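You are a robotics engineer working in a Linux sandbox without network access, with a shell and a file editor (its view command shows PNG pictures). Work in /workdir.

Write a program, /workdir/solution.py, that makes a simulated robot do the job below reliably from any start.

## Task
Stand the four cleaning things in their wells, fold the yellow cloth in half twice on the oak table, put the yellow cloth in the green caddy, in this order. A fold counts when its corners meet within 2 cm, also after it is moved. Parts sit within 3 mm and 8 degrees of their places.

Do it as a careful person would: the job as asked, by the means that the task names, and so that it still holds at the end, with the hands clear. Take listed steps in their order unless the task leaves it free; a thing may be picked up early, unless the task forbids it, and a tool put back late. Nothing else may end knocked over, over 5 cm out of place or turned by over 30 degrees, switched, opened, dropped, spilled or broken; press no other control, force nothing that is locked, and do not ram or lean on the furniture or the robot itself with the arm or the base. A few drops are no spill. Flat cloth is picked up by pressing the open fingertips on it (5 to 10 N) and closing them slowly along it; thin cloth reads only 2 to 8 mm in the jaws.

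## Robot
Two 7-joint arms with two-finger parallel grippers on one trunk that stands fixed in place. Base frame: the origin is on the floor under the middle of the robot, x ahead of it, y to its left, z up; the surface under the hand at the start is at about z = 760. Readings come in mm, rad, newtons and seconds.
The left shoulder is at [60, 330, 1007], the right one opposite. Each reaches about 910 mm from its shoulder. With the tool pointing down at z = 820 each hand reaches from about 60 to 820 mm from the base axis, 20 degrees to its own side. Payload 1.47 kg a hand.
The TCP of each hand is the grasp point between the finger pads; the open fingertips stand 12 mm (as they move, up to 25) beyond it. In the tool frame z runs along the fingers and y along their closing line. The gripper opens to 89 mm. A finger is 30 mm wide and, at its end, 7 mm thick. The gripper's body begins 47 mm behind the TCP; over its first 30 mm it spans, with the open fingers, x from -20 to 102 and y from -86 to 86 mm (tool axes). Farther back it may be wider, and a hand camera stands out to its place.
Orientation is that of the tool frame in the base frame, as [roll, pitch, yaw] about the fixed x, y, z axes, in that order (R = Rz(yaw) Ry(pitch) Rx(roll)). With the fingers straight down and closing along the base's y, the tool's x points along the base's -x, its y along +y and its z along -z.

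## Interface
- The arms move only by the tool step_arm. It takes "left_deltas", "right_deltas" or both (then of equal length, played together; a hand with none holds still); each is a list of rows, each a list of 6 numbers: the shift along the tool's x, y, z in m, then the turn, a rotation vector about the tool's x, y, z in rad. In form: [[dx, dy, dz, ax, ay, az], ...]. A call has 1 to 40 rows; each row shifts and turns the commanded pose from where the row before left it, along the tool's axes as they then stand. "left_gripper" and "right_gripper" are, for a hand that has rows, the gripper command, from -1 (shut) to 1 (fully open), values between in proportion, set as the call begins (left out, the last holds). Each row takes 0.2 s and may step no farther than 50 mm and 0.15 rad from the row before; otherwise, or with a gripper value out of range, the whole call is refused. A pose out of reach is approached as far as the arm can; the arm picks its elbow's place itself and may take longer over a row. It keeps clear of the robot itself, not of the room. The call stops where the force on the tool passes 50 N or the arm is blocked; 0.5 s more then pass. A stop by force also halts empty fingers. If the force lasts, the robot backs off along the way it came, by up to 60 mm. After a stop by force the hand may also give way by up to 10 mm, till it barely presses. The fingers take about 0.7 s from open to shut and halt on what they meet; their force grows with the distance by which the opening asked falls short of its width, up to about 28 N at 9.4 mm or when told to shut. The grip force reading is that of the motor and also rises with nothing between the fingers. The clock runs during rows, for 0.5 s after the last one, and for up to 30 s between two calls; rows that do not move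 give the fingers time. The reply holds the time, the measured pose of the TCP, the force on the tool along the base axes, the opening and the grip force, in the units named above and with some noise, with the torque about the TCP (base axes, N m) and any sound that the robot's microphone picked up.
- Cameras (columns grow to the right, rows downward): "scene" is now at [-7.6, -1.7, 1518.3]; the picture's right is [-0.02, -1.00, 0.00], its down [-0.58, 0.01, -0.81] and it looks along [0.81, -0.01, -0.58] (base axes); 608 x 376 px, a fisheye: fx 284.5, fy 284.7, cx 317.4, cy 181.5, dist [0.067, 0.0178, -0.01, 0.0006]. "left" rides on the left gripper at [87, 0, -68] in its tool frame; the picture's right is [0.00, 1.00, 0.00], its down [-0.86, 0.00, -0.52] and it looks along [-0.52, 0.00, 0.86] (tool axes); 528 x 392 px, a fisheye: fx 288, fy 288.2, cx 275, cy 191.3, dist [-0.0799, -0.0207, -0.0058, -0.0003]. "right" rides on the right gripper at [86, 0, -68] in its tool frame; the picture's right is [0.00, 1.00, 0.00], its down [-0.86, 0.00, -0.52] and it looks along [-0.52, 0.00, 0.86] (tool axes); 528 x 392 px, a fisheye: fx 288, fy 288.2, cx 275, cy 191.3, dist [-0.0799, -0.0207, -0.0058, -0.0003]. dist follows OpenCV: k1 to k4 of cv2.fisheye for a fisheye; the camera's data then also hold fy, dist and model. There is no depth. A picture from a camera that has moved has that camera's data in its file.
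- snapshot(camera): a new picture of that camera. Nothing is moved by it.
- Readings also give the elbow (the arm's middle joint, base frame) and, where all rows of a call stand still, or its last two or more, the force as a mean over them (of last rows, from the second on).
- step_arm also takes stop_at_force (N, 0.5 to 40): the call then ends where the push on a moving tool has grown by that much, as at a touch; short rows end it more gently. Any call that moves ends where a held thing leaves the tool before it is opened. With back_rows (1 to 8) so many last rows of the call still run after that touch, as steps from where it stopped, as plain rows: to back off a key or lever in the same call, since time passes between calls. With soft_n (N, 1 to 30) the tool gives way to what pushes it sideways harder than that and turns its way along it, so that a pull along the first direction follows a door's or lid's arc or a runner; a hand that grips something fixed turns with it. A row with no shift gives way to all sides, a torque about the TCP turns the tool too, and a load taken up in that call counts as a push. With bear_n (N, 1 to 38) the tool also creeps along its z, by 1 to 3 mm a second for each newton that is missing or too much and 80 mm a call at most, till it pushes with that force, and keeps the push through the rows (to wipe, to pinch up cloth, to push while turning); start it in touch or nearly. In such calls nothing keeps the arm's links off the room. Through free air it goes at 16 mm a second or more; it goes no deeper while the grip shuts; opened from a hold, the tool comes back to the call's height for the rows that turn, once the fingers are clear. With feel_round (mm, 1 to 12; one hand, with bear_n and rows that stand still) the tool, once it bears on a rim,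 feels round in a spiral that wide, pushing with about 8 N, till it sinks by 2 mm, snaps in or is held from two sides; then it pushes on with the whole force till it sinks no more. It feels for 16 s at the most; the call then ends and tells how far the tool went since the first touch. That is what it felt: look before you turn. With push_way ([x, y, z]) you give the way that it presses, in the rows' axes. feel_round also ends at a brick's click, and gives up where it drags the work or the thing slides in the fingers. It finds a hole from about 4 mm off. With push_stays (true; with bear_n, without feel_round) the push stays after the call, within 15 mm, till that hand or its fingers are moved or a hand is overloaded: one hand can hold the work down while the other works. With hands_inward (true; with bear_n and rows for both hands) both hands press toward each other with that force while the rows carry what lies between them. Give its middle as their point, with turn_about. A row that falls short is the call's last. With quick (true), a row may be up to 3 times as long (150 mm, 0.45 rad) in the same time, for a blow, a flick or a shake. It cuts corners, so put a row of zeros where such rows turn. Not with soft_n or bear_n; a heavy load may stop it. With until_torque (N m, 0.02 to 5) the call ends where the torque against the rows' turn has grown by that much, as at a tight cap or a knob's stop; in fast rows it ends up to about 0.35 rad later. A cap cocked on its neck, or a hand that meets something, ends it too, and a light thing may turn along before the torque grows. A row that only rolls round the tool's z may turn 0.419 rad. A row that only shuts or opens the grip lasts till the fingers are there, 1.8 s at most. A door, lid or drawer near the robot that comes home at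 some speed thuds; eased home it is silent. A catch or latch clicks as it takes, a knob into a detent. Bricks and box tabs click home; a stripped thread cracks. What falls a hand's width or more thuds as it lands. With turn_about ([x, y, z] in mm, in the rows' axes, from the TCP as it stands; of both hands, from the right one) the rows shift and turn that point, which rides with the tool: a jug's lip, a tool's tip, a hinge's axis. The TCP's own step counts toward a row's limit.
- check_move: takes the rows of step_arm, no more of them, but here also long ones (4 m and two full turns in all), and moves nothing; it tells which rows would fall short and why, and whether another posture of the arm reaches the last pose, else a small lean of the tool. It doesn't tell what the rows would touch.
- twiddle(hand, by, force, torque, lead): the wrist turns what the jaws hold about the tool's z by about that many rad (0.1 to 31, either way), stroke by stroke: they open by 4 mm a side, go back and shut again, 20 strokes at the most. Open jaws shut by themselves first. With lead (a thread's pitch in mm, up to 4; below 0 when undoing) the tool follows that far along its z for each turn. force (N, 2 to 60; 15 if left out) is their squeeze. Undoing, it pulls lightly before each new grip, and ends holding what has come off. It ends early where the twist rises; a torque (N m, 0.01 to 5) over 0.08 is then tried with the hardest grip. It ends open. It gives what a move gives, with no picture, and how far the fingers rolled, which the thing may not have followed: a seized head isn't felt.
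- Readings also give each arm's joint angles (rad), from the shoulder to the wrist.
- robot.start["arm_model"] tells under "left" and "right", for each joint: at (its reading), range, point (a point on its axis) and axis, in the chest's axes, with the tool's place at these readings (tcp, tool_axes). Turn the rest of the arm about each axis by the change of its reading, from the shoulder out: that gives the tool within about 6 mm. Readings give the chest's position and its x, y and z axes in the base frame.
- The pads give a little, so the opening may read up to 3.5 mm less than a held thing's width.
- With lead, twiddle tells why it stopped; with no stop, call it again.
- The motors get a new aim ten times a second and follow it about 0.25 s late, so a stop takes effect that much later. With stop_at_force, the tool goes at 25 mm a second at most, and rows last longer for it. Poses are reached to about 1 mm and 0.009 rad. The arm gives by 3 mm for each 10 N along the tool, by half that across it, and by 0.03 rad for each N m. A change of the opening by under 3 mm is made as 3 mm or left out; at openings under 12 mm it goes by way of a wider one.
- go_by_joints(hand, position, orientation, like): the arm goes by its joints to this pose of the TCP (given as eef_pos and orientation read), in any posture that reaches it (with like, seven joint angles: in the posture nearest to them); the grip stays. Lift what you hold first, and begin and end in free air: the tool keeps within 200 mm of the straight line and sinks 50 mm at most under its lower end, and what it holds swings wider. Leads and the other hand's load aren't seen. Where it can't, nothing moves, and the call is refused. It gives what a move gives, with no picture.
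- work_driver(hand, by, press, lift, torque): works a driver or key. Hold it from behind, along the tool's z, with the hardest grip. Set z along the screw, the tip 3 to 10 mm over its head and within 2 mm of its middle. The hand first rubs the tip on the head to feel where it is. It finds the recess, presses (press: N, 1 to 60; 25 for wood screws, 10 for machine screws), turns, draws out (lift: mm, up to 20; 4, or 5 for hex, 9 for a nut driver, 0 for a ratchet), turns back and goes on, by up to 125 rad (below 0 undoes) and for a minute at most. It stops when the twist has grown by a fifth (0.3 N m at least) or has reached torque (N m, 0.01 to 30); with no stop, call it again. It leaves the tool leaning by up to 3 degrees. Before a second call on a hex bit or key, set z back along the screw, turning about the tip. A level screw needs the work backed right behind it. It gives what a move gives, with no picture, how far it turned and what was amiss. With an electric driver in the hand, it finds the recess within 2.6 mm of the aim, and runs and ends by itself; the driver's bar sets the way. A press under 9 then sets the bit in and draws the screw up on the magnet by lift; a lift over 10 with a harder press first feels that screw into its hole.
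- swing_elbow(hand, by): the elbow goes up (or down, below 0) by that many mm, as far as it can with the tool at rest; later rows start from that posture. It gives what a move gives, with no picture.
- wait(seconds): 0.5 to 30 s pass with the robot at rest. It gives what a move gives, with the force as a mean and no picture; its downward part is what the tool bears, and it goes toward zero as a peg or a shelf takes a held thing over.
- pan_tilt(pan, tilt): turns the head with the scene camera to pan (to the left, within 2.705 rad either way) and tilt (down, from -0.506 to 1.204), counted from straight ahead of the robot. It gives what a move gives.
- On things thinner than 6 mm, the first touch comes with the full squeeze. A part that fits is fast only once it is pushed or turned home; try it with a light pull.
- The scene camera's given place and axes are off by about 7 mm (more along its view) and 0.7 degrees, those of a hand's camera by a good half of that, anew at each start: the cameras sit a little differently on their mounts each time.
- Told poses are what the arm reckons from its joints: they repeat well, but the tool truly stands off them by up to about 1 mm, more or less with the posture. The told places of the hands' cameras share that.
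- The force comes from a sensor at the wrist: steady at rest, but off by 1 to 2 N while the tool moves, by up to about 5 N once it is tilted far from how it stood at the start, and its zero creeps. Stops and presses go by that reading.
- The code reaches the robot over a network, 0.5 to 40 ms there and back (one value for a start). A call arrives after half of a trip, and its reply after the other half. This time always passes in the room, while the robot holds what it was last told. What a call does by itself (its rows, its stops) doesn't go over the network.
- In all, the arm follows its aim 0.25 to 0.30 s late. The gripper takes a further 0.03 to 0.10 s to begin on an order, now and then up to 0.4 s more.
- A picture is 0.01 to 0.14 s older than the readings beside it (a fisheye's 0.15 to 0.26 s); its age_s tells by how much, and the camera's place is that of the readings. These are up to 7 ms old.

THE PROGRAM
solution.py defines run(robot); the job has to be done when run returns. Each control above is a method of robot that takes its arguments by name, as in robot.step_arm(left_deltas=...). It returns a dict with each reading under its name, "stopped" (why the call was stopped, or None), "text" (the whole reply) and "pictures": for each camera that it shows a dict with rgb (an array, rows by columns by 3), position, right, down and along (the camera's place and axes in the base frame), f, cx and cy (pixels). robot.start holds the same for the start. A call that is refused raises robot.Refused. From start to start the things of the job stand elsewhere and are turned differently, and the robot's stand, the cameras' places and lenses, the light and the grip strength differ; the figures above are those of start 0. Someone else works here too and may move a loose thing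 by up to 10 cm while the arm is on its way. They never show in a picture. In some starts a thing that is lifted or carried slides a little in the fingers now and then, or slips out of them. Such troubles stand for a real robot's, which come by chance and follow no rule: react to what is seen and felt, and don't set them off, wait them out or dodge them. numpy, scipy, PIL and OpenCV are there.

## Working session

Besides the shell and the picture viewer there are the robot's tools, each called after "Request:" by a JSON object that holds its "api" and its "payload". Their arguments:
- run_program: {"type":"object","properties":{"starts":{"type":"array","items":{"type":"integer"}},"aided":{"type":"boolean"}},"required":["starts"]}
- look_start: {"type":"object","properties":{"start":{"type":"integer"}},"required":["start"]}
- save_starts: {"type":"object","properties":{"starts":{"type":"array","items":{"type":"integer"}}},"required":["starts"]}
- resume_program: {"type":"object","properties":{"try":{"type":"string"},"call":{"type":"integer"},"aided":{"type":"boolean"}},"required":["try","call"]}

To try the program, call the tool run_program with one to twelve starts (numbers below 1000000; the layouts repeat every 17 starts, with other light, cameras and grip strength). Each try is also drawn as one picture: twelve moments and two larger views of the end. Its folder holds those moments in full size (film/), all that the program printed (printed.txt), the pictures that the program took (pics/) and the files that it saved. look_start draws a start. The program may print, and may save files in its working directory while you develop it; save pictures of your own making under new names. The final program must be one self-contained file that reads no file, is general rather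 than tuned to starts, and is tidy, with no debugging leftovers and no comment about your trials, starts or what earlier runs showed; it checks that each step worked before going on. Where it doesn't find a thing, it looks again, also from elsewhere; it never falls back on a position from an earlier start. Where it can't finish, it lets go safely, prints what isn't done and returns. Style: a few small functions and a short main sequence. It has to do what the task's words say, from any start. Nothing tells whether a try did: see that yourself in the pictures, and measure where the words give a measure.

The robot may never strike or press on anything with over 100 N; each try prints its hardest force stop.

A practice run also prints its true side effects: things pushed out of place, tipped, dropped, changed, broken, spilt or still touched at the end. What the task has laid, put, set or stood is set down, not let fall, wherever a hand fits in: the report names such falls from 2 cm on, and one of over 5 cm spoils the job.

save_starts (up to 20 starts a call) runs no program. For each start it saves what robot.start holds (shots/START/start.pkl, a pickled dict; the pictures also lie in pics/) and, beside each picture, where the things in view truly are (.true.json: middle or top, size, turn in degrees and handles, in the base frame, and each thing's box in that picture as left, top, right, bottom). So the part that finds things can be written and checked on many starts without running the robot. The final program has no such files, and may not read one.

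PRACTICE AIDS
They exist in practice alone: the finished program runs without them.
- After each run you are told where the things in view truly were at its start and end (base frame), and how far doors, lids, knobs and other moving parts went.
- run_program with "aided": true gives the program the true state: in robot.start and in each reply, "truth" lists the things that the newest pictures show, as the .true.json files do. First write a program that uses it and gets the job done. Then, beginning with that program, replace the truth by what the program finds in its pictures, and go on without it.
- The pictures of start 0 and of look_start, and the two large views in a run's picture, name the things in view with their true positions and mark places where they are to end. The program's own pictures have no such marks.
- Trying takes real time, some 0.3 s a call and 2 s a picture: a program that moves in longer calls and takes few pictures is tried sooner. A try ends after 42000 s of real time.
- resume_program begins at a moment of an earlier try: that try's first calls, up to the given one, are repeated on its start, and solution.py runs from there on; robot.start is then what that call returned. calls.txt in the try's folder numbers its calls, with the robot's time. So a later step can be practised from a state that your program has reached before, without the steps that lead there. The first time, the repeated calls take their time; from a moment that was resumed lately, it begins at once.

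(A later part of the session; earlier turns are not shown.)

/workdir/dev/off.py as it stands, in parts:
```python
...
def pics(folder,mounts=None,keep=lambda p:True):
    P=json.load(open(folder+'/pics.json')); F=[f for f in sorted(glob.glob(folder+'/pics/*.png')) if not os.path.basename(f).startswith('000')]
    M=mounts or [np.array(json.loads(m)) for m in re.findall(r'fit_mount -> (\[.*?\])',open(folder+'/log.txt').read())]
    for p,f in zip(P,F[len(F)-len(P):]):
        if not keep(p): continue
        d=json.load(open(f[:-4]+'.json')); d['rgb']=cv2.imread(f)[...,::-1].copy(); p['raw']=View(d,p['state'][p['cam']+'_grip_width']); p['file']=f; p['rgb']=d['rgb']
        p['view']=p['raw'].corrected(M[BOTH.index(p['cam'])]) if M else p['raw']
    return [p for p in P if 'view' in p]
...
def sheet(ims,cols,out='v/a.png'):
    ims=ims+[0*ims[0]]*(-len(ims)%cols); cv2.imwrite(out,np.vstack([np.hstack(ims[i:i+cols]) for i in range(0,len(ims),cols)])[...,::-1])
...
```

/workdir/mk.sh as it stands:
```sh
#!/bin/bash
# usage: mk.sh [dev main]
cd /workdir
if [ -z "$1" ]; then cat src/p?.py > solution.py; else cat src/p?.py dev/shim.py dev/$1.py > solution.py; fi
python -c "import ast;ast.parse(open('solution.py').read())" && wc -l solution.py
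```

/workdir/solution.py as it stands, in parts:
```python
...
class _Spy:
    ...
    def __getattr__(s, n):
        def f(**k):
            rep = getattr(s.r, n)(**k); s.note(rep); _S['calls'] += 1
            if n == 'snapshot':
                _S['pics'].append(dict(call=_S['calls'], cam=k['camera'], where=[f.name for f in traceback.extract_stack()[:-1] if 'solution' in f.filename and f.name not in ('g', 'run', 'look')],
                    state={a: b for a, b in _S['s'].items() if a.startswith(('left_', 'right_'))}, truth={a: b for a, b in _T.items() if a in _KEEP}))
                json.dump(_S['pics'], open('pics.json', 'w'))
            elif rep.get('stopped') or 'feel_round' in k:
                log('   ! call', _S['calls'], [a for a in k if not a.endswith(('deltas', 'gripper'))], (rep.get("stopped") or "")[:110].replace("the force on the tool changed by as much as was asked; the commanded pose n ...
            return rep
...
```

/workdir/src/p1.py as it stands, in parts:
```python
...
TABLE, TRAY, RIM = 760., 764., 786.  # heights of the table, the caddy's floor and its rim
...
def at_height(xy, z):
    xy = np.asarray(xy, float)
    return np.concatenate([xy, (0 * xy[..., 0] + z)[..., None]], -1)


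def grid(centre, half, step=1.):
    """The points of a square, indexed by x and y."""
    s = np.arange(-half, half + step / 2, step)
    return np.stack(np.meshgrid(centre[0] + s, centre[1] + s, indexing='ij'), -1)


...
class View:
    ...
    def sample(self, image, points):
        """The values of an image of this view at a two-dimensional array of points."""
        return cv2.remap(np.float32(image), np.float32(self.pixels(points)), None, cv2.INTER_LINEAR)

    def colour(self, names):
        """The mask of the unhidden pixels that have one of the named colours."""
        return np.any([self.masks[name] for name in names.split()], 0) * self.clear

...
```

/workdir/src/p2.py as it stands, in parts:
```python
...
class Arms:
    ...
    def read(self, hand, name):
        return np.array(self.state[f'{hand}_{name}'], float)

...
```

Request:
{"api": "run_program", "payload": {"starts": [0,1,2,3,4,5,7,8,10,12,14,16], "aided": true}}

```text
start 0: the program ran to its end; ended at 410 s after 238 calls; force stops 0; side effects: none; picture: runs/090_start0/film.png
truly, at the start (base frame, mm): green caddy middle [556.0, 246.0, 773.0], turned -87.0 degrees; screen spray middle [718.0, 230.0, 818.0], turned 180.0 degrees; alcohol bottle middle [601.0, 478.0, 805.0], turned -126.0 degrees; swab tube middle [761.0, 455.0, 804.0], turned 131.0 degrees; lens brush middle [615.0, 419.0, 805.0], turned -114.0 degrees; yellow cloth middle [586.0, -190.0, 775.0], its own corners [[614.0, -122.0, 767.0], [551.0, -170.0, 761.0], [543.0, -313.0, 761.0], [700.0, -167.0, 762.0]], 27% lying open; green caddy top [557.0, 217.0, 764.0], turned -87.0 degrees; fan tester switch middle [755.0, 58.0, 788.0], turned to -9.0 degrees (shut -9.0, open 9.0); fan tester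 middle [791.0, 50.0, 776.0], turned -90.0 degrees; mains connector middle [765.0, 173.0, 767.0], turned 0.0 degrees; fan tester battery middle [832.0, 50.0, 771.0], turned -90.0 degrees
truly, at the end (base frame, mm): green caddy middle [559.0, 245.0, 773.0], turned -87.0 degrees; screen spray middle [718.0, 230.0, 818.0], turned 180.0 degrees; alcohol bottle middle [565.0, 324.0, 831.0], turned -147.0 degrees; swab tube middle [517.0, 337.0, 808.0], turned -92.0 degrees; lens brush middle [476.0, 334.0, 809.0], turned -34.0 degrees; yellow cloth middle [586.0, -190.0, 775.0], its own corners [[614.0, -122.0, 767.0], [551.0, -170.0, 761.0], [543.0, -313.0, 761.0], [700.0, -167.0, 762.0]], 27% lying open; green caddy top [561.0, 216.0, 764.0], turned -87.0 degrees; cover screw middle [615.0, -638.0, 799.0], turned -94.0 degrees; cover screw middle [655.0, -641.0, 799.0], turned -94.0 degrees; brick cover middle [630.0, -715.0, 797.0], turned -94.0 degrees; cross screwdriver middle [505.0, -730.0, 775.0], turned -88.0 degrees; grey power brick middle [630.0, -715.0, 777.0], turned -94.0 degrees; fan tester switch middle [755.0, 58.0, 788.0], turned to -9.0 degrees (shut -9.0, open 9.0); cover screw middle [605.0, -790.0, 799.0], turned -94.0 degrees; cover screw middle [644.0, -792.0, 799.0], turned -94.0 degrees; fan tester middle [791.0, 50.0, 776.0], turned -90.0 degrees
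truly, parts that move: fan tester switch turns from -9 (shut) to 9 (open) degrees: -9 at the start, -9 to -9 on the way, -9 at the end; load switch turns from -9 (shut) to 9 (open) degrees: -9 at the start, -9 to -9 on the way, -9 at the end; current dial turns from 0 (shut) to 240 (open) degrees: -0 at the start, -0 to -0 on the way, -0 at the end
Not done: standing the cleaning things in their wells (the alcohol bottle is nowhere to be seen).

start 1: the program ran to its end; ended at 535 s after 299 calls; force stops 0; side effects: none; picture: runs/090_start1/film.png
truly, at the start (base frame, mm): green caddy middle [561.0, 137.0, 773.0], turned 74.0 degrees; screen spray middle [745.0, 388.0, 818.0], turned -130.0 degrees; alcohol bottle middle [471.0, 366.0, 805.0], turned 39.0 degrees; swab tube middle [521.0, 478.0, 804.0], turned 45.0 degrees; lens brush middle [592.0, 329.0, 805.0], turned -108.0 degrees; yellow cloth middle [640.0, -189.0, 777.0], its own corners [[630.0, -119.0, 775.0], [603.0, -195.0, 761.0], [634.0, -328.0, 761.0], [720.0, -107.0, 761.0]], 31% lying open; green caddy top [569.0, 165.0, 764.0], turned 74.0 degrees; fan tester switch middle [755.0, 58.0, 788.0], turned to -9.0 degrees (shut -9.0, open 9.0); fan tester middle [791.0, 50.0, 776.0], turned -90.0 degrees
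truly, at the end (base frame, mm): green caddy middle [580.0, 134.0, 773.0], turned 70.0 degrees; screen spray middle [487.0, 68.0, 822.0], turned -173.0 degrees; alcohol bottle middle [538.0, 49.0, 809.0], turned 77.0 degrees; swab tube middle [583.0, 32.0, 808.0], turned -79.0 degrees; lens brush middle [621.0, 18.0, 809.0], turned -127.0 degrees; yellow cloth middle [640.0, -189.0, 777.0], its own corners [[630.0, -119.0, 775.0], [603.0, -195.0, 761.0], [634.0, -328.0, 761.0], [720.0, -107.0, 761.0]], 31% lying open; oak table top [970.0, -320.0, 760.0], turned -90.0 degrees; green caddy top [590.0, 161.0, 764.0], turned 70.0 degrees; cover screw middle [615.0, -638.0, 799.0], turned -94.0 degrees; cover screw middle [655.0, -641.0, 799.0], turned -94.0 degrees; brick cover middle [630.0, -715.0, 797.0], turned -94.0 degrees; cross screwdriver middle [505.0, -730.0, 775.0], turned -88.0 degrees; grey power brick middle [630.0, -715.0, 777.0], turned -94.0 degrees; cover screw middle [605.0, -790.0, 799.0], turned -94.0 degrees; cover screw middle [644.0, -792.0, 799.0], turned -94.0 degrees; parts dish middle [765.0, -490.0, 770.0], turned -90.0 degrees
truly, parts that move: fan tester switch turns from -9 (shut) to 9 (open) degrees: -9 at the start, -9 to -9 on the way, -9 at the end; current dial turns from 0 (shut) to 240 (open) degrees: -0 at the start, -0 to -0 on the way, -0 at the end; load switch turns from -9 (shut) to 9 (open) degrees: -9 at the start, -9 to -9 on the way, -9 at the end
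Done.

start 2: the program ran to its end; ended at 806 s after 422 calls; force stops 1, the hardest at 50 N; side effects: cc spray on the floor; picture: runs/090_start2/film.png
truly, at the start (base frame, mm): green caddy middle [591.0, 18.0, 773.0], turned -105.0 degrees; screen spray middle [544.0, 333.0, 818.0], turned 149.0 degrees; alcohol bottle middle [539.0, 224.0, 805.0], turned -149.0 degrees; swab tube middle [726.0, 286.0, 804.0], turned 84.0 degrees; lens brush middle [788.0, 270.0, 805.0], turned -53.0 degrees; yellow cloth middle [547.0, -363.0, 775.0], its own corners [[544.0, -278.0, 767.0], [511.0, -359.0, 761.0], [529.0, -490.0, 761.0], [638.0, -295.0, 761.0]], 29% lying open; green caddy top [584.0, -10.0, 764.0], turned -105.0 degrees
truly, at the end (base frame, mm): green caddy middle [592.0, 18.0, 773.0], turned -105.0 degrees; screen spray middle [649.0, 649.0, 18.0], turned 155.0 degrees; alcohol bottle middle [599.0, 365.0, 775.0], turned 159.0 degrees; swab tube middle [580.0, 118.0, 808.0], turned 66.0 degrees; lens brush middle [540.0, 128.0, 809.0], turned -92.0 degrees; yellow cloth middle [547.0, -363.0, 775.0], its own corners [[544.0, -278.0, 767.0], [511.0, -359.0, 761.0], [529.0, -490.0, 761.0], [638.0, -295.0, 761.0]], 29% lying open; green caddy top [584.0, -11.0, 764.0], turned -105.0 degrees; cover screw middle [615.0, -788.0, 799.0], turned -94.0 degrees; cover screw middle [655.0, -791.0, 799.0], turned -94.0 degrees; parts dish middle [765.0, -640.0, 770.0], turned -90.0 degrees; brick cover middle [630.0, -865.0, 797.0], turned -94.0 degrees; cross screwdriver middle [505.0, -880.0, 775.0], turned -88.0 degrees; grey power brick middle [630.0, -865.0, 777.0], turned -94.0 degrees; mains lead middle [929.0, 242.0,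 778.0]; base cover middle [891.0, -419.0, 800.0], turned -94.0 degrees; mains connector middle [765.0, 23.0, 767.0], turned 0.0 degrees
truly, parts that move: fan tester switch turns from -9 (shut) to 9 (open) degrees: -9 at the start, -9 to -9 on the way, -9 at the end; load switch turns from -9 (shut) to 9 (open) degrees: -9 at the start, -9 to -9 on the way, -9 at the end; current dial turns from 0 (shut) to 240 (open) degrees: -0 at the start, -0 to -0 on the way, -0 at the end; power block switch turns from -9 (shut) to 9 (open) degrees: -9 at the start, -9 to -9 on the way, -9 at the end
Not done: standing the cleaning things in their wells (the alcohol bottle cannot be picked up).

start 3: the program ran to its end; ended at 443 s after 250 calls; force stops 0; side effects: none; picture: runs/090_start3/film.png
truly, at the start (base frame, mm): green caddy middle [554.0, 147.0, 773.0], turned -94.0 degrees; screen spray middle [693.0, 365.0, 818.0], turned -27.0 degrees; alcohol bottle middle [568.0, 331.0, 805.0], turned 143.0 degrees; swab tube middle [456.0, 327.0, 804.0], turned -67.0 degrees; lens brush middle [595.0, 384.0, 805.0], turned -98.0 degrees; yellow cloth middle [502.0, -245.0, 777.0], its own corners [[535.0, -168.0, 771.0], [476.0, -237.0, 761.0], [454.0, -360.0, 761.0], [599.0, -231.0, 761.0]], 24% lying open; green caddy top [552.0, 118.0, 764.0], turned -94.0 degrees; fan tester switch middle [705.0, 8.0, 788.0], turned to -9.0 degrees (shut -9.0, open 9.0); fan tester middle [740.0, 0.0, 776.0], turned -90.0 degrees; fan tester battery middle [782.0, 0.0, 771.0], turned -90.0 degrees; mains connector middle [715.0, 123.0, 767.0], turned 0.0 degrees
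truly, at the end (base frame, mm): green caddy middle [557.0, 146.0, 773.0], turned -94.0 degrees; screen spray middle [629.0, 234.0, 822.0], turned -40.0 degrees; alcohol bottle middle [575.0, 238.0, 809.0], turned 167.0 degrees; swab tube middle [526.0, 242.0, 808.0], turned -51.0 degrees; lens brush middle [486.0, 244.0, 809.0], turned 123.0 degrees; yellow cloth middle [502.0, -245.0, 777.0], its own corners [[535.0, -168.0, 771.0], [476.0, -237.0, 761.0], [454.0, -360.0, 761.0], [599.0, -231.0, 761.0]], 24% lying open; oak table top [920.0, -370.0, 760.0], turned -90.0 degrees; green caddy top [555.0, 117.0, 764.0], turned -94.0 degrees; cover screw middle [565.0, -688.0, 799.0], turned -94.0 degrees; cover screw middle [605.0, -691.0, 799.0], turned -94.0 degrees; brick cover middle [580.0, -765.0, 797.0], turned -94.0 degrees; parts dish middle [715.0, -540.0, 770.0], turned -90.0 degrees; grey power brick middle [580.0, -765.0, 777.0], turned -94.0 degrees; cross screwdriver middle [455.0, -780.0, 775.0], turned -88.0 degrees; mains connector middle [715.0, 123.0, 767.0], turned 0.0 degrees; fan tester switch middle [705.0, 8.0, 788.0], turned to -9.0 degrees (shut -9.0, open 9.0)
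truly, parts that move: fan tester switch turns from -9 (shut) to 9 (open) degrees: -9 at the start, -9 to -9 on the way, -9 at the end; current dial turns from 0 (shut) to 240 (open) degrees: -0 at the start, -0 to -0 on the way, -0 at the end; load switch turns from -9 (shut) to 9 (open) degrees: -9 at the start, -9 to -9 on the way, -9 at the end
Done.

start 4: the program ran to its end; ended at 516 s after 298 calls; force stops 0; side effects: none; picture: runs/090_start4/film.png
truly, at the start (base frame, mm): green caddy middle [454.0, 161.0, 773.0], turned -90.0 degrees; screen spray middle [701.0, 235.0, 818.0], turned 43.0 degrees; alcohol bottle middle [397.0, 371.0, 805.0], turned -63.0 degrees; swab tube middle [456.0, 377.0, 804.0], turned -136.0 degrees; lens brush middle [696.0, 388.0, 805.0], turned -99.0 degrees; yellow cloth middle [473.0, -270.0, 777.0], its own corners [[504.0, -208.0, 761.0], [432.0, -256.0, 761.0], [405.0, -385.0, 761.0], [579.0, -250.0, 761.0]], 27% lying open; green caddy top [454.0, 132.0, 764.0], turned -90.0 degrees; mains connector middle [665.0, 123.0, 767.0], turned 0.0 degrees; fan tester switch middle [655.0, 8.0, 788.0], turned to -9.0 degrees (shut -9.0, open 9.0); fan tester middle [690.0, 0.0, 776.0], turned -90.0 degrees; load switch middle [779.0, 131.0, 818.0], turned to -9.0 degrees (shut -9.0, open 9.0)
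truly, at the end (base frame, mm): green caddy middle [455.0, 145.0, 773.0], turned -93.0 degrees; screen spray middle [701.0, 235.0, 818.0], turned 43.0 degrees; alcohol bottle middle [517.0, 239.0, 799.0], turned 23.0 degrees; swab tube middle [422.0, 241.0, 808.0], turned -104.0 degrees; lens brush middle [381.0, 243.0, 809.0], turned -149.0 degrees; yellow cloth middle [473.0, -270.0, 777.0], its own corners [[504.0, -208.0, 761.0], [432.0, -256.0, 761.0], [405.0, -385.0, 761.0], [579.0, -250.0, 761.0]], 27% lying open; green caddy top [454.0, 117.0, 764.0], turned -93.0 degrees; cover screw middle [515.0, -688.0, 799.0], turned -94.0 degrees; cover screw middle [555.0, -691.0, 799.0], turned -94.0 degrees; parts dish middle [665.0, -540.0, 770.0], turned -90.0 degrees; mains connector middle [665.0, 123.0, 767.0], turned 0.0 degrees; brick cover middle [530.0, -765.0, 797.0], turned -94.0 degrees; grey power brick middle [530.0, -765.0, 777.0], turned -94.0 degrees; fan tester switch middle [655.0, 8.0, 788.0], turned to -9.0 degrees (shut -9.0, open 9.0); cross screwdriver middle [405.0, -780.0, 775.0], turned -88.0 degrees; fan tester middle [690.0, 0.0, 776.0], turned -90.0 degrees
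truly, parts that move: fan tester switch turns from -9 (shut) to 9 (open) degrees: -9 at the start, -9 to -9 on the way, -9 at the end; load switch turns from -9 (shut) to 9 (open) degrees: -9 at the start, -9 to -9 on the way, -9 at the end; current dial turns from 0 (shut) to 240 (open) degrees: -0 at the start, -0 to -0 on the way, -0 at the end; power block switch turns from -9 (shut) to 9 (open) degrees: -9 at the start, -9 to -9 on the way, -9 at the end
Not done: standing the cleaning things in their wells (the alcohol bottle cannot be picked up).

start 5: the program ran to its end; ended at 415 s after 235 calls; force stops 0; side effects: none; picture: runs/090_start5/film.png
truly, at the start (base frame, mm): green caddy middle [532.0, 247.0, 773.0], turned -172.0 degrees; screen spray middle [577.0, 442.0, 818.0], turned 170.0 degrees; alcohol bottle middle [724.0, 472.0, 805.0], turned -3.0 degrees; swab tube middle [482.0, 467.0, 804.0], turned 84.0 degrees; lens brush middle [716.0, 394.0, 805.0], turned -84.0 degrees; yellow cloth middle [547.0, -99.0, 777.0], its own corners [[581.0, -36.0, 768.0], [516.0, -81.0, 761.0], [515.0, -222.0, 761.0], [649.0, -79.0, 762.0]], 25% lying open; green caddy top [503.0, 243.0, 764.0], turned -172.0 degrees; fan tester switch middle [705.0, 58.0, 788.0], turned to -9.0 degrees (shut -9.0, open 9.0); fan tester middle [741.0, 50.0, 776.0], turned -90.0 degrees; mains connector middle [715.0, 173.0, 767.0], turned 0.0 degrees; fan tester battery middle [782.0, 50.0, 771.0], turned -90.0 degrees; current dial middle [827.0, 123.0, 825.0], turned to -0.0 degrees (shut 0.0, open 240.0)
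truly, at the end (base frame, mm): green caddy middle [532.0, 247.0, 773.0], turned -172.0 degrees; screen spray middle [635.0, 194.0, 822.0], turned 76.0 degrees; alcohol bottle middle [628.0, 249.0, 809.0], turned 89.0 degrees; swab tube middle [621.0, 297.0, 808.0], turned -117.0 degrees; lens brush middle [615.0, 337.0, 809.0], turned -36.0 degrees; yellow cloth middle [547.0, -99.0, 777.0], its own corners [[581.0, -36.0, 768.0], [516.0, -81.0, 761.0], [515.0, -222.0, 761.0], [649.0, -79.0, 762.0]], 25% lying open; oak table top [920.0, -320.0, 760.0], turned -90.0 degrees; green caddy top [504.0, 243.0, 764.0], turned -172.0 degrees; cover screw middle [565.0, -638.0, 799.0], turned -94.0 degrees; cover screw middle [605.0, -641.0, 799.0], turned -94.0 degrees; brick cover middle [580.0, -715.0, 797.0], turned -94.0 degrees; grey power brick middle [580.0, -715.0, 777.0], turned -94.0 degrees; cross screwdriver middle [455.0, -730.0, 775.0], turned -88.0 degrees; parts dish middle [715.0, -490.0, 770.0], turned -90.0 degrees; cover screw middle [555.0, -790.0, 799.0], turned -94.0 degrees; cover screw middle [594.0, -792.0, 799.0], turned -94.0 degrees
truly, parts that move: fan tester switch turns from -9 (shut) to 9 (open) degrees: -9 at the start, -9 to -9 on the way, -9 at the end; current dial turns from 0 (shut) to 240 (open) degrees: -0 at the start, -0 to -0 on the way, -0 at the end; load switch turns from -9 (shut) to 9 (open) degrees: -9 at the start, -9 to -9 on the way, -9 at the end; power block switch turns from -9 (shut) to 9 (open) degrees: -9 at the start, -9 to -9 on the way, -9 at the end
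Done.

start 7: the program ran to its end; ended at 372 s after 219 calls; force stops 0; side effects: none; picture: runs/090_start7/film.png
truly, at the start (base frame, mm): green caddy middle [597.0, 51.0, 773.0], turned -94.0 degrees; screen spray middle [697.0, 237.0, 818.0], turned 176.0 degrees; alcohol bottle middle [568.0, 318.0, 805.0], turned 33.0 degrees; swab tube middle [778.0, 268.0, 804.0], turned -141.0 degrees; lens brush middle [610.0, 215.0, 805.0], turned -107.0 degrees; yellow cloth middle [598.0, -306.0, 774.0], its own corners [[617.0, -236.0, 761.0], [557.0, -301.0, 761.0], [596.0, -440.0, 761.0], [692.0, -270.0, 761.0]], 25% lying open; green caddy top [595.0, 22.0, 764.0], turned -94.0 degrees
truly, at the end (base frame, mm): green caddy middle [598.0, 51.0, 773.0], turned -94.0 degrees; screen spray middle [670.0, 140.0, 822.0], turned 177.0 degrees; alcohol bottle middle [614.0, 145.0, 809.0], turned -10.0 degrees; swab tube middle [566.0, 148.0, 808.0], turned -139.0 degrees; lens brush middle [526.0, 150.0, 809.0], turned -7.0 degrees; yellow cloth middle [598.0, -306.0, 774.0], its own corners [[617.0, -236.0, 761.0], [557.0, -301.0, 761.0], [596.0, -440.0, 761.0], [692.0, -270.0, 761.0]], 25% lying open; oak table top [970.0, -420.0, 760.0], turned -90.0 degrees; green caddy top [596.0, 22.0, 764.0], turned -94.0 degrees; cover screw middle [615.0, -738.0, 799.0], turned -94.0 degrees; cover screw middle [655.0, -741.0, 799.0], turned -94.0 degrees; parts dish middle [765.0, -590.0, 770.0], turned -90.0 degrees; brick cover middle [630.0, -815.0, 797.0], turned -94.0 degrees; cross screwdriver middle [505.0, -830.0, 775.0], turned -88.0 degrees; grey power brick middle [630.0, -815.0, 777.0], turned -94.0 degrees; mains connector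 middle [765.0, 73.0, 767.0], turned 0.0 degrees; cover screw middle [605.0, -890.0, 799.0], turned -94.0 degrees
truly, parts that move: fan tester switch turns from -9 (shut) to 9 (open) degrees: -9 at the start, -9 to -9 on the way, -9 at the end; current dial turns from 0 (shut) to 240 (open) degrees: -0 at the start, -0 to -0 on the way, -0 at the end; load switch turns from -9 (shut) to 9 (open) degrees: -9 at the start, -9 to -9 on the way, -9 at the end; power block switch turns from -9 (shut) to 9 (open) degrees: -9 at the start, -9 to -9 on the way, -9 at the end
Done.

start 8: the program ran to its end; ended at 511 s after 287 calls; force stops 0; side effects: none; picture: runs/090_start8/film.png
truly, at the start (base frame, mm): green caddy middle [640.0, 100.0, 773.0], turned -86.0 degrees; screen spray middle [625.0, 379.0, 818.0], turned 126.0 degrees; alcohol bottle middle [735.0, 457.0, 805.0], turned -103.0 degrees; swab tube middle [537.0, 500.0, 804.0], turned 22.0 degrees; lens brush middle [742.0, 324.0, 805.0], turned -67.0 degrees; yellow cloth middle [684.0, -161.0, 776.0], its own corners [[696.0, -92.0, 765.0], [648.0, -161.0, 761.0], [686.0, -289.0, 767.0], [781.0, -112.0, 761.0]], 25% lying open; green caddy top [642.0, 71.0, 764.0], turned -86.0 degrees
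truly, at the end (base frame, mm): green caddy middle [641.0, 100.0, 773.0], turned -86.0 degrees; screen spray middle [702.0, 199.0, 822.0], turned 127.0 degrees; alcohol bottle middle [646.0, 195.0, 809.0], turned -99.0 degrees; swab tube middle [599.0, 192.0, 808.0], turned 13.0 degrees; lens brush middle [558.0, 189.0, 809.0], turned 106.0 degrees; yellow cloth middle [684.0, -161.0, 776.0], its own corners [[696.0, -92.0, 765.0], [648.0, -161.0, 761.0], [686.0, -289.0, 767.0], [781.0, -112.0, 761.0]], 25% lying open; oak table top [1020.0, -320.0, 760.0], turned -90.0 degrees; green caddy top [643.0, 71.0, 764.0], turned -86.0 degrees; cover screw middle [665.0, -638.0, 799.0], turned -94.0 degrees; cover screw middle [705.0, -641.0, 799.0], turned -94.0 degrees; cross screwdriver middle [555.0, -730.0, 775.0], turned -88.0 degrees; brick cover middle [680.0, -715.0, 797.0], turned -94.0 degrees; grey power brick middle [680.0, -715.0, 777.0], turned -94.0 degrees; cover screw middle [655.0, -790.0, 799.0], turned -94.0 degrees; cover screw middle [694.0, -792.0, 799.0], turned -94.0 degrees; parts dish middle [815.0, -490.0, 770.0], turned -90.0 degrees
truly, parts that move: fan tester switch turns from -9 (shut) to 9 (open) degrees: -9 at the start, -9 to -9 on the way, -9 at the end; current dial turns from 0 (shut) to 240 (open) degrees: -0 at the start, -0 to -0 on the way, -0 at the end; load switch turns from -9 (shut) to 9 (open) degrees: -9 at the start, -9 to -9 on the way, -9 at the end
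Done.

start 10: the program ran to its end; ended at 625 s after 365 calls; force stops 0; side effects: none; picture: runs/090_start10/film.png
truly, at the start (base frame, mm): green caddy middle [552.0, 147.0, 773.0], turned -91.0 degrees; screen spray middle [729.0, 434.0, 818.0], turned 142.0 degrees; alcohol bottle middle [712.0, 151.0, 805.0], turned 37.0 degrees; swab tube middle [567.0, 341.0, 804.0], turned -79.0 degrees; lens brush middle [691.0, 222.0, 805.0], turned -98.0 degrees; yellow cloth middle [577.0, -186.0, 776.0], its own corners [[580.0, -130.0, 769.0], [535.0, -189.0, 761.0], [580.0, -310.0, 761.0], [661.0, -107.0, 761.0]], 27% lying open; green caddy top [551.0, 118.0, 764.0], turned -91.0 degrees; fan tester switch middle [755.0, 8.0, 788.0], turned to -9.0 degrees (shut -9.0, open 9.0); fan tester middle [790.0, 0.0, 776.0], turned -90.0 degrees
truly, at the end (base frame, mm): green caddy middle [554.0, 147.0, 773.0], turned -91.0 degrees; screen spray middle [622.0, 240.0, 822.0], turned 132.0 degrees; alcohol bottle middle [567.0, 240.0, 809.0], turned -69.0 degrees; swab tube middle [519.0, 242.0, 808.0], turned -81.0 degrees; lens brush middle [478.0, 242.0, 809.0], turned -73.0 degrees; yellow cloth middle [577.0, -186.0, 776.0], its own corners [[580.0, -130.0, 769.0], [535.0, -189.0, 761.0], [580.0, -310.0, 761.0], [661.0, -107.0, 761.0]], 27% lying open; oak table top [970.0, -370.0, 760.0], turned -90.0 degrees; green caddy top [553.0, 118.0, 764.0], turned -91.0 degrees; cover screw middle [615.0, -688.0, 799.0], turned -94.0 degrees; cover screw middle [655.0, -691.0, 799.0], turned -94.0 degrees; brick cover middle [630.0, -765.0, 797.0], turned -94.0 degrees; cross screwdriver middle [505.0, -780.0, 775.0], turned -88.0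 degrees; grey power brick middle [630.0, -765.0, 777.0], turned -94.0 degrees; parts dish middle [765.0, -540.0, 770.0], turned -90.0 degrees; cover screw middle [605.0, -840.0, 799.0], turned -94.0 degrees; cover screw middle [644.0, -842.0, 799.0], turned -94.0 degrees
truly, parts that move: fan tester switch turns from -9 (shut) to 9 (open) degrees: -9 at the start, -9 to -9 on the way, -9 at the end; current dial turns from 0 (shut) to 240 (open) degrees: -0 at the start, -0 to -0 on the way, 0 at the end; load switch turns from -9 (shut) to 9 (open) degrees: -9 at the start, -9 to -9 on the way, -9 at the end
Done.

start 12: the program ran to its end; ended at 363 s after 209 calls; force stops 0; side effects: none; picture: runs/090_start12/film.png
truly, at the start (base frame, mm): green caddy middle [568.0, -21.0, 773.0], turned -81.0 degrees; screen spray middle [751.0, 321.0, 818.0], turned 107.0 degrees; alcohol bottle middle [546.0, 352.0, 805.0], turned 34.0 degrees; swab tube middle [536.0, 206.0, 804.0], turned 127.0 degrees; lens brush middle [669.0, 215.0, 805.0], turned -100.0 degrees; yellow cloth middle [608.0, -329.0, 776.0], its own corners [[602.0, -260.0, 770.0], [571.0, -327.0, 761.0], [608.0, -451.0, 764.0], [700.0, -263.0, 761.0]], 27% lying open; green caddy top [573.0, -50.0, 764.0], turned -81.0 degrees; fan tester switch middle [755.0, -42.0, 788.0], turned to -9.0 degrees (shut -9.0, open 9.0)
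truly, at the end (base frame, mm): green caddy middle [571.0, -25.0, 773.0], turned -81.0 degrees; screen spray middle [622.0, 78.0, 822.0], turned 118.0 degrees; alcohol bottle middle [567.0, 70.0, 809.0], turned -2.0 degrees; swab tube middle [520.0, 62.0, 808.0], turned 149.0 degrees; lens brush middle [479.0, 56.0, 809.0], turned -106.0 degrees; yellow cloth middle [608.0, -329.0, 776.0], its own corners [[602.0, -260.0, 770.0], [571.0, -327.0, 761.0], [608.0, -451.0, 764.0], [700.0, -263.0, 761.0]], 27% lying open; oak table top [970.0, -420.0, 760.0], turned -90.0 degrees; green caddy top [575.0, -54.0, 764.0], turned -81.0 degrees; cover screw middle [615.0, -738.0, 799.0], turned -94.0 degrees; cover screw middle [655.0, -741.0, 799.0], turned -94.0 degrees; parts dish middle [765.0, -590.0, 770.0], turned -90.0 degrees; brick cover middle [630.0, -815.0, 797.0], turned -94.0 degrees; cross screwdriver middle [505.0, -830.0, 775.0], turned -88.0 degrees; grey power brick middle [630.0, -815.0, 777.0], turned -94.0 degrees; mains connector middle [765.0, 73.0, 767.0], turned 0.0 degrees; cover screw middle [605.0, -890.0, 799.0], turned -94.0 degrees
truly, parts that move: fan tester switch turns from -9 (shut) to 9 (open) degrees: -9 at the start, -9 to -9 on the way, -9 at the end; load switch turns from -9 (shut) to 9 (open) degrees: -9 at the start, -9 to -9 on the way, -9 at the end; current dial turns from 0 (shut) to 240 (open) degrees: -0 at the start, -0 to -0 on the way, -0 at the end; power block switch turns from -9 (shut) to 9 (open) degrees: -9 at the start, -9 to -9 on the way, -9 at the end
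Done.

start 14: the program ran to its end; ended at 264 s after 156 calls; force stops 0; side effects: none; picture: runs/090_start14/film.png
truly, at the start (base frame, mm): green caddy middle [554.0, 6.0, 773.0], turned 180.0 degrees; screen spray middle [444.0, 238.0, 818.0], turned 29.0 degrees; alcohol bottle middle [561.0, 195.0, 805.0], turned -46.0 degrees; swab tube middle [701.0, 206.0, 804.0], turned 26.0 degrees; lens brush middle [645.0, 172.0, 805.0], turned -75.0 degrees; yellow cloth middle [550.0, -303.0, 774.0], its own corners [[583.0, -238.0, 767.0], [514.0, -280.0, 761.0], [488.0, -410.0, 761.0], [656.0, -278.0, 761.0]], 28% lying open; green caddy top [525.0, 6.0, 764.0], turned 180.0 degrees; fan tester switch middle [705.0, -142.0, 788.0], turned to -9.0 degrees (shut -9.0, open 9.0)
truly, at the end (base frame, mm): green caddy middle [554.0, 6.0, 773.0], turned 180.0 degrees; screen spray middle [444.0, 238.0, 818.0], turned 29.0 degrees; alcohol bottle middle [502.0, 45.0, 779.0], turned -84.0 degrees; swab tube middle [648.0, 43.0, 808.0], turned -49.0 degrees; lens brush middle [649.0, 83.0, 809.0], turned 56.0 degrees; yellow cloth middle [550.0, -303.0, 774.0], its own corners [[583.0, -238.0, 767.0], [514.0, -280.0, 761.0], [488.0, -410.0, 761.0], [656.0, -278.0, 761.0]], 28% lying open; green caddy top [525.0, 6.0, 764.0], turned 180.0 degrees; fan tester switch middle [705.0, -142.0, 788.0], turned to -9.0 degrees (shut -9.0, open 9.0); mains connector middle [715.0, -27.0, 767.0], turned 0.0 degrees; fan tester middle [740.0, -150.0, 776.0], turned -90.0 degrees; current dial middle [827.0, -77.0, 825.0], turned to -0.0 degrees (shut 0.0, open 240.0); load switch middle [829.0, -19.0, 818.0], turned to -9.0 degrees (shut -9.0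, open 9.0); parts dish middle [715.0, -690.0, 770.0], turned -90.0 degrees; fan tester battery middle [782.0, -150.0, 771.0], turned -90.0 degrees; cover screw middle [565.0, -838.0, 799.0], turned -94.0 degrees; load tester middle [864.0, -50.0, 789.0], turned -90.0 degrees
truly, parts that move: fan tester switch turns from -9 (shut) to 9 (open) degrees: -9 at the start, -9 to -9 on the way, -9 at the end; load switch turns from -9 (shut) to 9 (open) degrees: -9 at the start, -9 to -9 on the way, -9 at the end; current dial turns from 0 (shut) to 240 (open) degrees: -0 at the start, -0 to -0 on the way, -0 at the end; power block switch turns from -9 (shut) to 9 (open) degrees: -9 at the start, -9 to -9 on the way, -9 at the end
Not done: standing the cleaning things in their wells (the alcohol bottle is nowhere to be seen).

start 16: the program ran to its end; ended at 1265 s after 636 calls; force stops 0; side effects: none; picture: runs/090_start16/film.png
truly, at the start (base frame, mm): green caddy middle [585.0, 153.0, 773.0], turned -90.0 degrees; screen spray middle [722.0, 419.0, 818.0], turned 24.0 degrees; alcohol bottle middle [572.0, 388.0, 805.0], turned 172.0 degrees; swab tube middle [737.0, 303.0, 804.0], turned 143.0 degrees; lens brush middle [657.0, 381.0, 805.0], turned -113.0 degrees; yellow cloth middle [564.0, -162.0, 775.0], its own corners [[593.0, -96.0, 765.0], [531.0, -148.0, 761.0], [517.0, -283.0, 761.0], [671.0, -125.0, 761.0]], 29% lying open; green caddy top [585.0, 124.0, 764.0], turned -90.0 degrees; fan tester switch middle [755.0, 8.0, 788.0], turned to -9.0 degrees (shut -9.0, open 9.0)
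truly, at the end (base frame, mm): green caddy middle [586.0, 154.0, 773.0], turned -90.0 degrees; screen spray middle [722.0, 419.0, 818.0], turned 24.0 degrees; alcohol bottle middle [572.0, 388.0, 805.0], turned 172.0 degrees; swab tube middle [852.0, 297.0, 777.0], turned -18.0 degrees; lens brush middle [508.0, 249.0, 809.0], turned 144.0 degrees; yellow cloth middle [564.0, -162.0, 775.0], its own corners [[593.0, -96.0, 765.0], [531.0, -148.0, 761.0], [517.0, -283.0, 761.0], [671.0, -125.0, 761.0]], 29% lying open; oak table top [970.0, -370.0, 760.0], turned -90.0 degrees; green caddy top [586.0, 125.0, 764.0], turned -90.0 degrees; cover screw middle [615.0, -688.0, 799.0], turned -94.0 degrees; load switch middle [879.0, 131.0, 818.0], turned to -9.0 degrees (shut -9.0, open 9.0); cover screw middle [655.0, -691.0, 799.0], turned -94.0 degrees; mains connector middle [765.0, 123.0, 767.0], turned 0.0 degrees; mains lead middle [929.0, 342.0, 778.0]; current dial middle [877.0, 73.0, 825.0], turned to -0.0 degrees (shut 0.0, open 240.0); brick cover middle [630.0, -765.0, 797.0], turned -94.0 degrees; cross screwdriver middle [505.0, -780.0, 775.0], turned -88.0 degrees
truly, parts that move: fan tester switch turns from -9 (shut) to 9 (open) degrees: -9 at the start, -9 to -9 on the way, -9 at the end; current dial turns from 0 (shut) to 240 (open) degrees: -0 at the start, -0 to -0 on the way, -0 at the end; load switch turns from -9 (shut) to 9 (open) degrees: -9 at the start, -9 to -9 on the way, -9 at the end; power block switch turns from -9 (shut) to 9 (open) degrees: -9 at the start, -9 to -9 on the way, -9 at the end
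Not done: standing the cleaning things in their wells (the swab tube cannot be stood up).
```

```bash
cd /workdir
f(){ echo "=== $1"; sed -n "/DROP $2/,\$p" runs/090_start$1/log.txt | grep -v "shut\|follow\|in_well" | sed 's/the force on the tool changed by as much as was asked; the commanded pose now l/touch/; s/alcohol bottle/B/; s/\[.stop_at_force.\] stopped in//; s/(left hand)://; s/\.0//g' | cut -c1-130 | head -$3; }; f 14 alc 14; f 2 alc 45; f 4 alc 30; grep -h DROP runs/090_start*/log.txt | wc -l
```

```text
=== 14
DROP B 0.72 [588.2, 41, 975.7]
look_for B -> [None, None] T [502, 45, 779] 90 c 91 t 141.2
look_for B -> [None, None] T [502, 45, 779] 90 c 100 t 157.9
look_for B -> [[492, 46], 3.28] T [502, 45, 779] 90 c 109 t 174.6
look_for B -> [None, None] T [502, 45, 779] 90 c 118 t 191.7
look_for B -> [None, None] T [502, 45, 779] 90 c 127 t 209.6
look_for B -> [None, None] T [502, 45, 779] 90 c 136 t 226.4
look_for B -> [None, None] T [502, 45, 779] 90 c 145 t 244.1
look_for B -> [[846.4, 14.9, 760], None] T [502, 45, 779] 90 c 154 t 261.8
XX locate Failed('the B is nowhere to be seen') line [688] l[611.6, -59.2, 1028.1] F[-1.2, -0.6, 0.1] w0 r[540.2, -559.7, 1000.1] 
XX pick_item Failed('the B is nowhere to be seen') line [699, 688] l[611.6, -59.2, 1028.1] F[-1.2, -0.6, 0.1] w0 r[540.2, -559.7, 
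XX stand_items Failed('the B is nowhere to be seen') line [773, 762, 699, 688] l[611.6, -59.2, 1028.1] F[-1.2, -0.6, 0.1] w0 r[540
let_go -> None c 156 t 264.4
FINAL T [[583, -238, 767], [514, -280, 761], [488, -410, 761], [656, -278, 761]] gaps [83, 133, 81, 214] max 214 0.28 ['T', [554, 
=== 2
DROP B 0.52 [578.3, 118.3, 973.7]
look_for B -> [None, None] T [579, 331, 775] 90 c 91 t 137.3
look_for B -> [[578, 318], 4.4] T [579, 331, 775] 90 c 100 t 153.9
look_for B -> [[576, 316], 4.4] T [579, 331, 775] 90 c 109 t 170.3
   ! call 114  row 23  touch l[574, 308.7, 844.1] F[0.2, 0.3, 1] w0 
raise_fallen B -> None T [579, 331, 775] 90 c 116 t 188.9
look_for B -> [[576, 316], 4.4] T [579, 331, 775] 90 c 125 t 203.9
   ! call 130  row 23  touch l[573.5, 307.9, 844] F[-0.1, 0.1, 0.4] w0 
raise_fallen B -> None T [579, 331, 775] 90 c 132 t 222.8
look_for B -> [[576, 316], 4.4] T [579, 331, 775] 90 c 141 t 238.1
   ! call 146  row 23  touch l[574.9, 308.7, 844.7] F[-0.5, -0.3, 0.4] w0 
raise_fallen B -> None T [579, 331, 775] 90 c 148 t 256.8
look_for B -> [[576, 316], 4.4] T [579, 331, 775] 90 c 157 t 271.8
   ! call 162  row 23  the force on the tool passed its limit at 50 N (the readings are from after the l[575.5, 307.7, 844.6] F[-0
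raise_fallen B -> None T [579, 331, 775] 90 c 164 t 290.6
look_for B -> [[576, 316], 4.4] T [579, 331, 775] 90 c 173 t 305.7
   ! call 178  row 23  touch l[574.3, 309.2, 845] F[0, 0, 1.5] w0 
raise_fallen B -> None T [580, 331, 775] 90 c 180 t 324.8
look_for B -> [[576, 316], 4.4] T [580, 331, 775] 90 c 189 t 340.8
   ! call 194  row 23  touch l[573.1, 309.1, 845.6] F[-0.1, 0.2, 0.7] w0 
raise_fallen B -> None T [580, 331, 775] 90 c 196 t 360.6
look_for B -> [[576, 314], 4.4] T [580, 331, 775] 90 c 205 t 376.5
   ! call 210  row 22  touch l[573.9, 307.4, 845.3] F[-0.1, -0.3, 1.2] w0 
raise_fallen B -> None T [580, 331, 775] 90 c 212 t 396.3
look_for B -> [[578, 316], 4.48] T [580, 331, 775] 90 c 221 t 411.3
   ! call 226  row 23  touch l[576.6, 308.6, 845] F[-0.1, -0.5, 1.7] w0 
raise_fallen B -> None T [581, 331, 775] 90 c 228 t 430.2
look_for B -> [[578, 314], 4.48] T [581, 331, 775] 90 c 237 t 445.2
   ! call 242  row 23  touch l[575.6, 306.2, 846.1] F[0, -0.8, 3.1] w0 
raise_fallen B -> None T [581, 331, 775] 90 c 244 t 463.8
look_for B -> [[580, 316], 4.48] T [581, 331, 775] 90 c 253 t 478.8
   ! call 258  row 23  touch l[577.2, 308.7, 845.2] F[-0.1, -0.3, 1] w0 
raise_fallen B -> None T [582, 330, 775] 90 c 260 t 498
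look_for B -> [[580, 316], 4.48] T [582, 330, 775] 90 c 269 t 513.3
   ! call 274  row 23  touch l[576.9, 307.4, 846.9] F[-0.5, 0, 0.5] w0 
raise_fallen B -> None T [582, 330, 775] 90 c 276 t 532
look_for B -> [[580, 316], 4.48] T [582, 330, 775] 90 c 285 t 547
   ! call 290  row 23  touch l[577, 308.2, 845.5] F[-0.5, -0.2, 1.8] w0 
raise_fallen B -> None T [583, 330, 775] 90 c 292 t 565.6
look_for B -> [[580, 314], 4.48] T [583, 330, 775] 90 c 301 t 581.4
   ! call 306  row 23  touch l[577.7, 305.8, 844.4] F[-0.6, -0.4, 0.6] w0 
raise_fallen B -> None T [583, 330, 775] 90 c 308 t 601
look_for B -> [[580, 314], 4.48] T [583, 330, 775] 90 c 317 t 616
   ! call 322  row 23  touch l[577.6, 307.3, 844.7] F[-1, -0.3, 1.5] w0 
raise_fallen B -> None T [583, 330, 775] 90 c 324 t 634.6
=== 4
DROP B 0.8 [450.8, 216.4, 975.8]
look_for B -> [None, None] T [514, 271, 800] 91 c 180 t 316.2
look_for B -> [[526, 256], 5.36] T [514, 271, 800] 91 c 189 t 333.1
look_for B -> [[522, 262], 5.36] T [514, 271, 800] 91 c 198 t 349.8
   ! call 204  row 4  touch l[522, 270.2, 839.5] F[0.1, -0.1, 0.3] w0 
raise_fallen B -> None T [517, 239, 799] 96 c 206 t 370.2
look_for B -> [[537.6, 233.2, 764], None] T [517, 239, 799] 96 c 215 t 381.4
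locate B -> [537.6, 233.2, 764] T [517, 239, 799] 96 c 215 t 381.4
look_for B -> [[539.9, 229.2, 764], None] T [517, 239, 799] 96 c 227 t 400.3
locate B -> [539.9, 229.2, 764] T [517, 239, 799] 96 c 227 t 400.3
look_for B -> [[540, 228.8, 764], None] T [517, 239, 799] 96 c 239 t 419.5
locate B -> [540, 228.8, 764] T [517, 239, 799] 96 c 239 t 419.5
look_for B -> [[540.2, 228, 764], None] T [517, 239, 799] 96 c 251 t 438.1
locate B -> [540.2, 228, 764] T [517, 239, 799] 96 c 251 t 438.1
look_for B -> [None, None] T [517, 239, 799] 96 c 263 t 457
look_for B -> [None, None] T [517, 239, 799] 96 c 272 t 473.8
look_for B -> [[536.6, 226.4, 764], None] T [517, 239, 799] 96 c 281 t 490.4
locate B -> [536.6, 226.4, 764] T [517, 239, 799] 96 c 281 t 490.4
look_for B -> [[539.6, 227.4, 764], None] T [517, 239, 799] 96 c 293 t 508.9
locate B -> [539.6, 227.4, 764] T [517, 239, 799] 96 c 293 t 508.9
XX pick_item Failed('the B cannot be picked up') line [714] l[539.7, 227.5, 920.5] F[0, -0.4, 0.4] w49.6 r[540.1, -560, 1000] F[-0
XX stand_items Failed('the B cannot be picked up') line [773, 762, 714] l[539.7, 227.5, 920.5] F[0, -0.4, 0.4] w49.6 r[540.1, -560
let_go -> None c 298 t 516.4
FINAL T [[504, -208, 761], [432, -256, 761], [405, -385, 761], [579, -250, 761]] gaps [86, 132, 87, 220] max 220 0.27 ['T', [455, 
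END t 516.4 wall 634
16
```

```bash
cd /workdir
cat > dev/t74.py <<'E'
exec(open('/workdir/dev/off.py').read())
ims=[]
for s,lo,hi in ((14,83,91),(14,101,109),(4,207,215)):
    P=pics(f'runs/090_start{s}',keep=lambda p:'look_for' in p['where'] and lo<=p['call']<=hi); t=P[-1]['truth']['alcohol bottle']['centre']
    pts=at_height(grid(t[:2],70,.8),t[2])[::-1,::-1]
    for p in P: v=p['view']; ims.append(np.uint8(np.clip(v.sample(v.rgb,pts)*1.8,0,255)))
    for p in P:
        v=p['view']; th=1 - (v.colour('green yellow') | v.masks['wood'] & ~v.masks['orange'])
        ims.append(np.uint8(255*np.dstack([v.sample(th*v.clear,pts),v.sample(v.colour('white'),pts),v.sample(v.colour('teal brown'),pts)])))
sheet(ims,6)
E
python3 dev/t74.py
```

```text
(no output)
```

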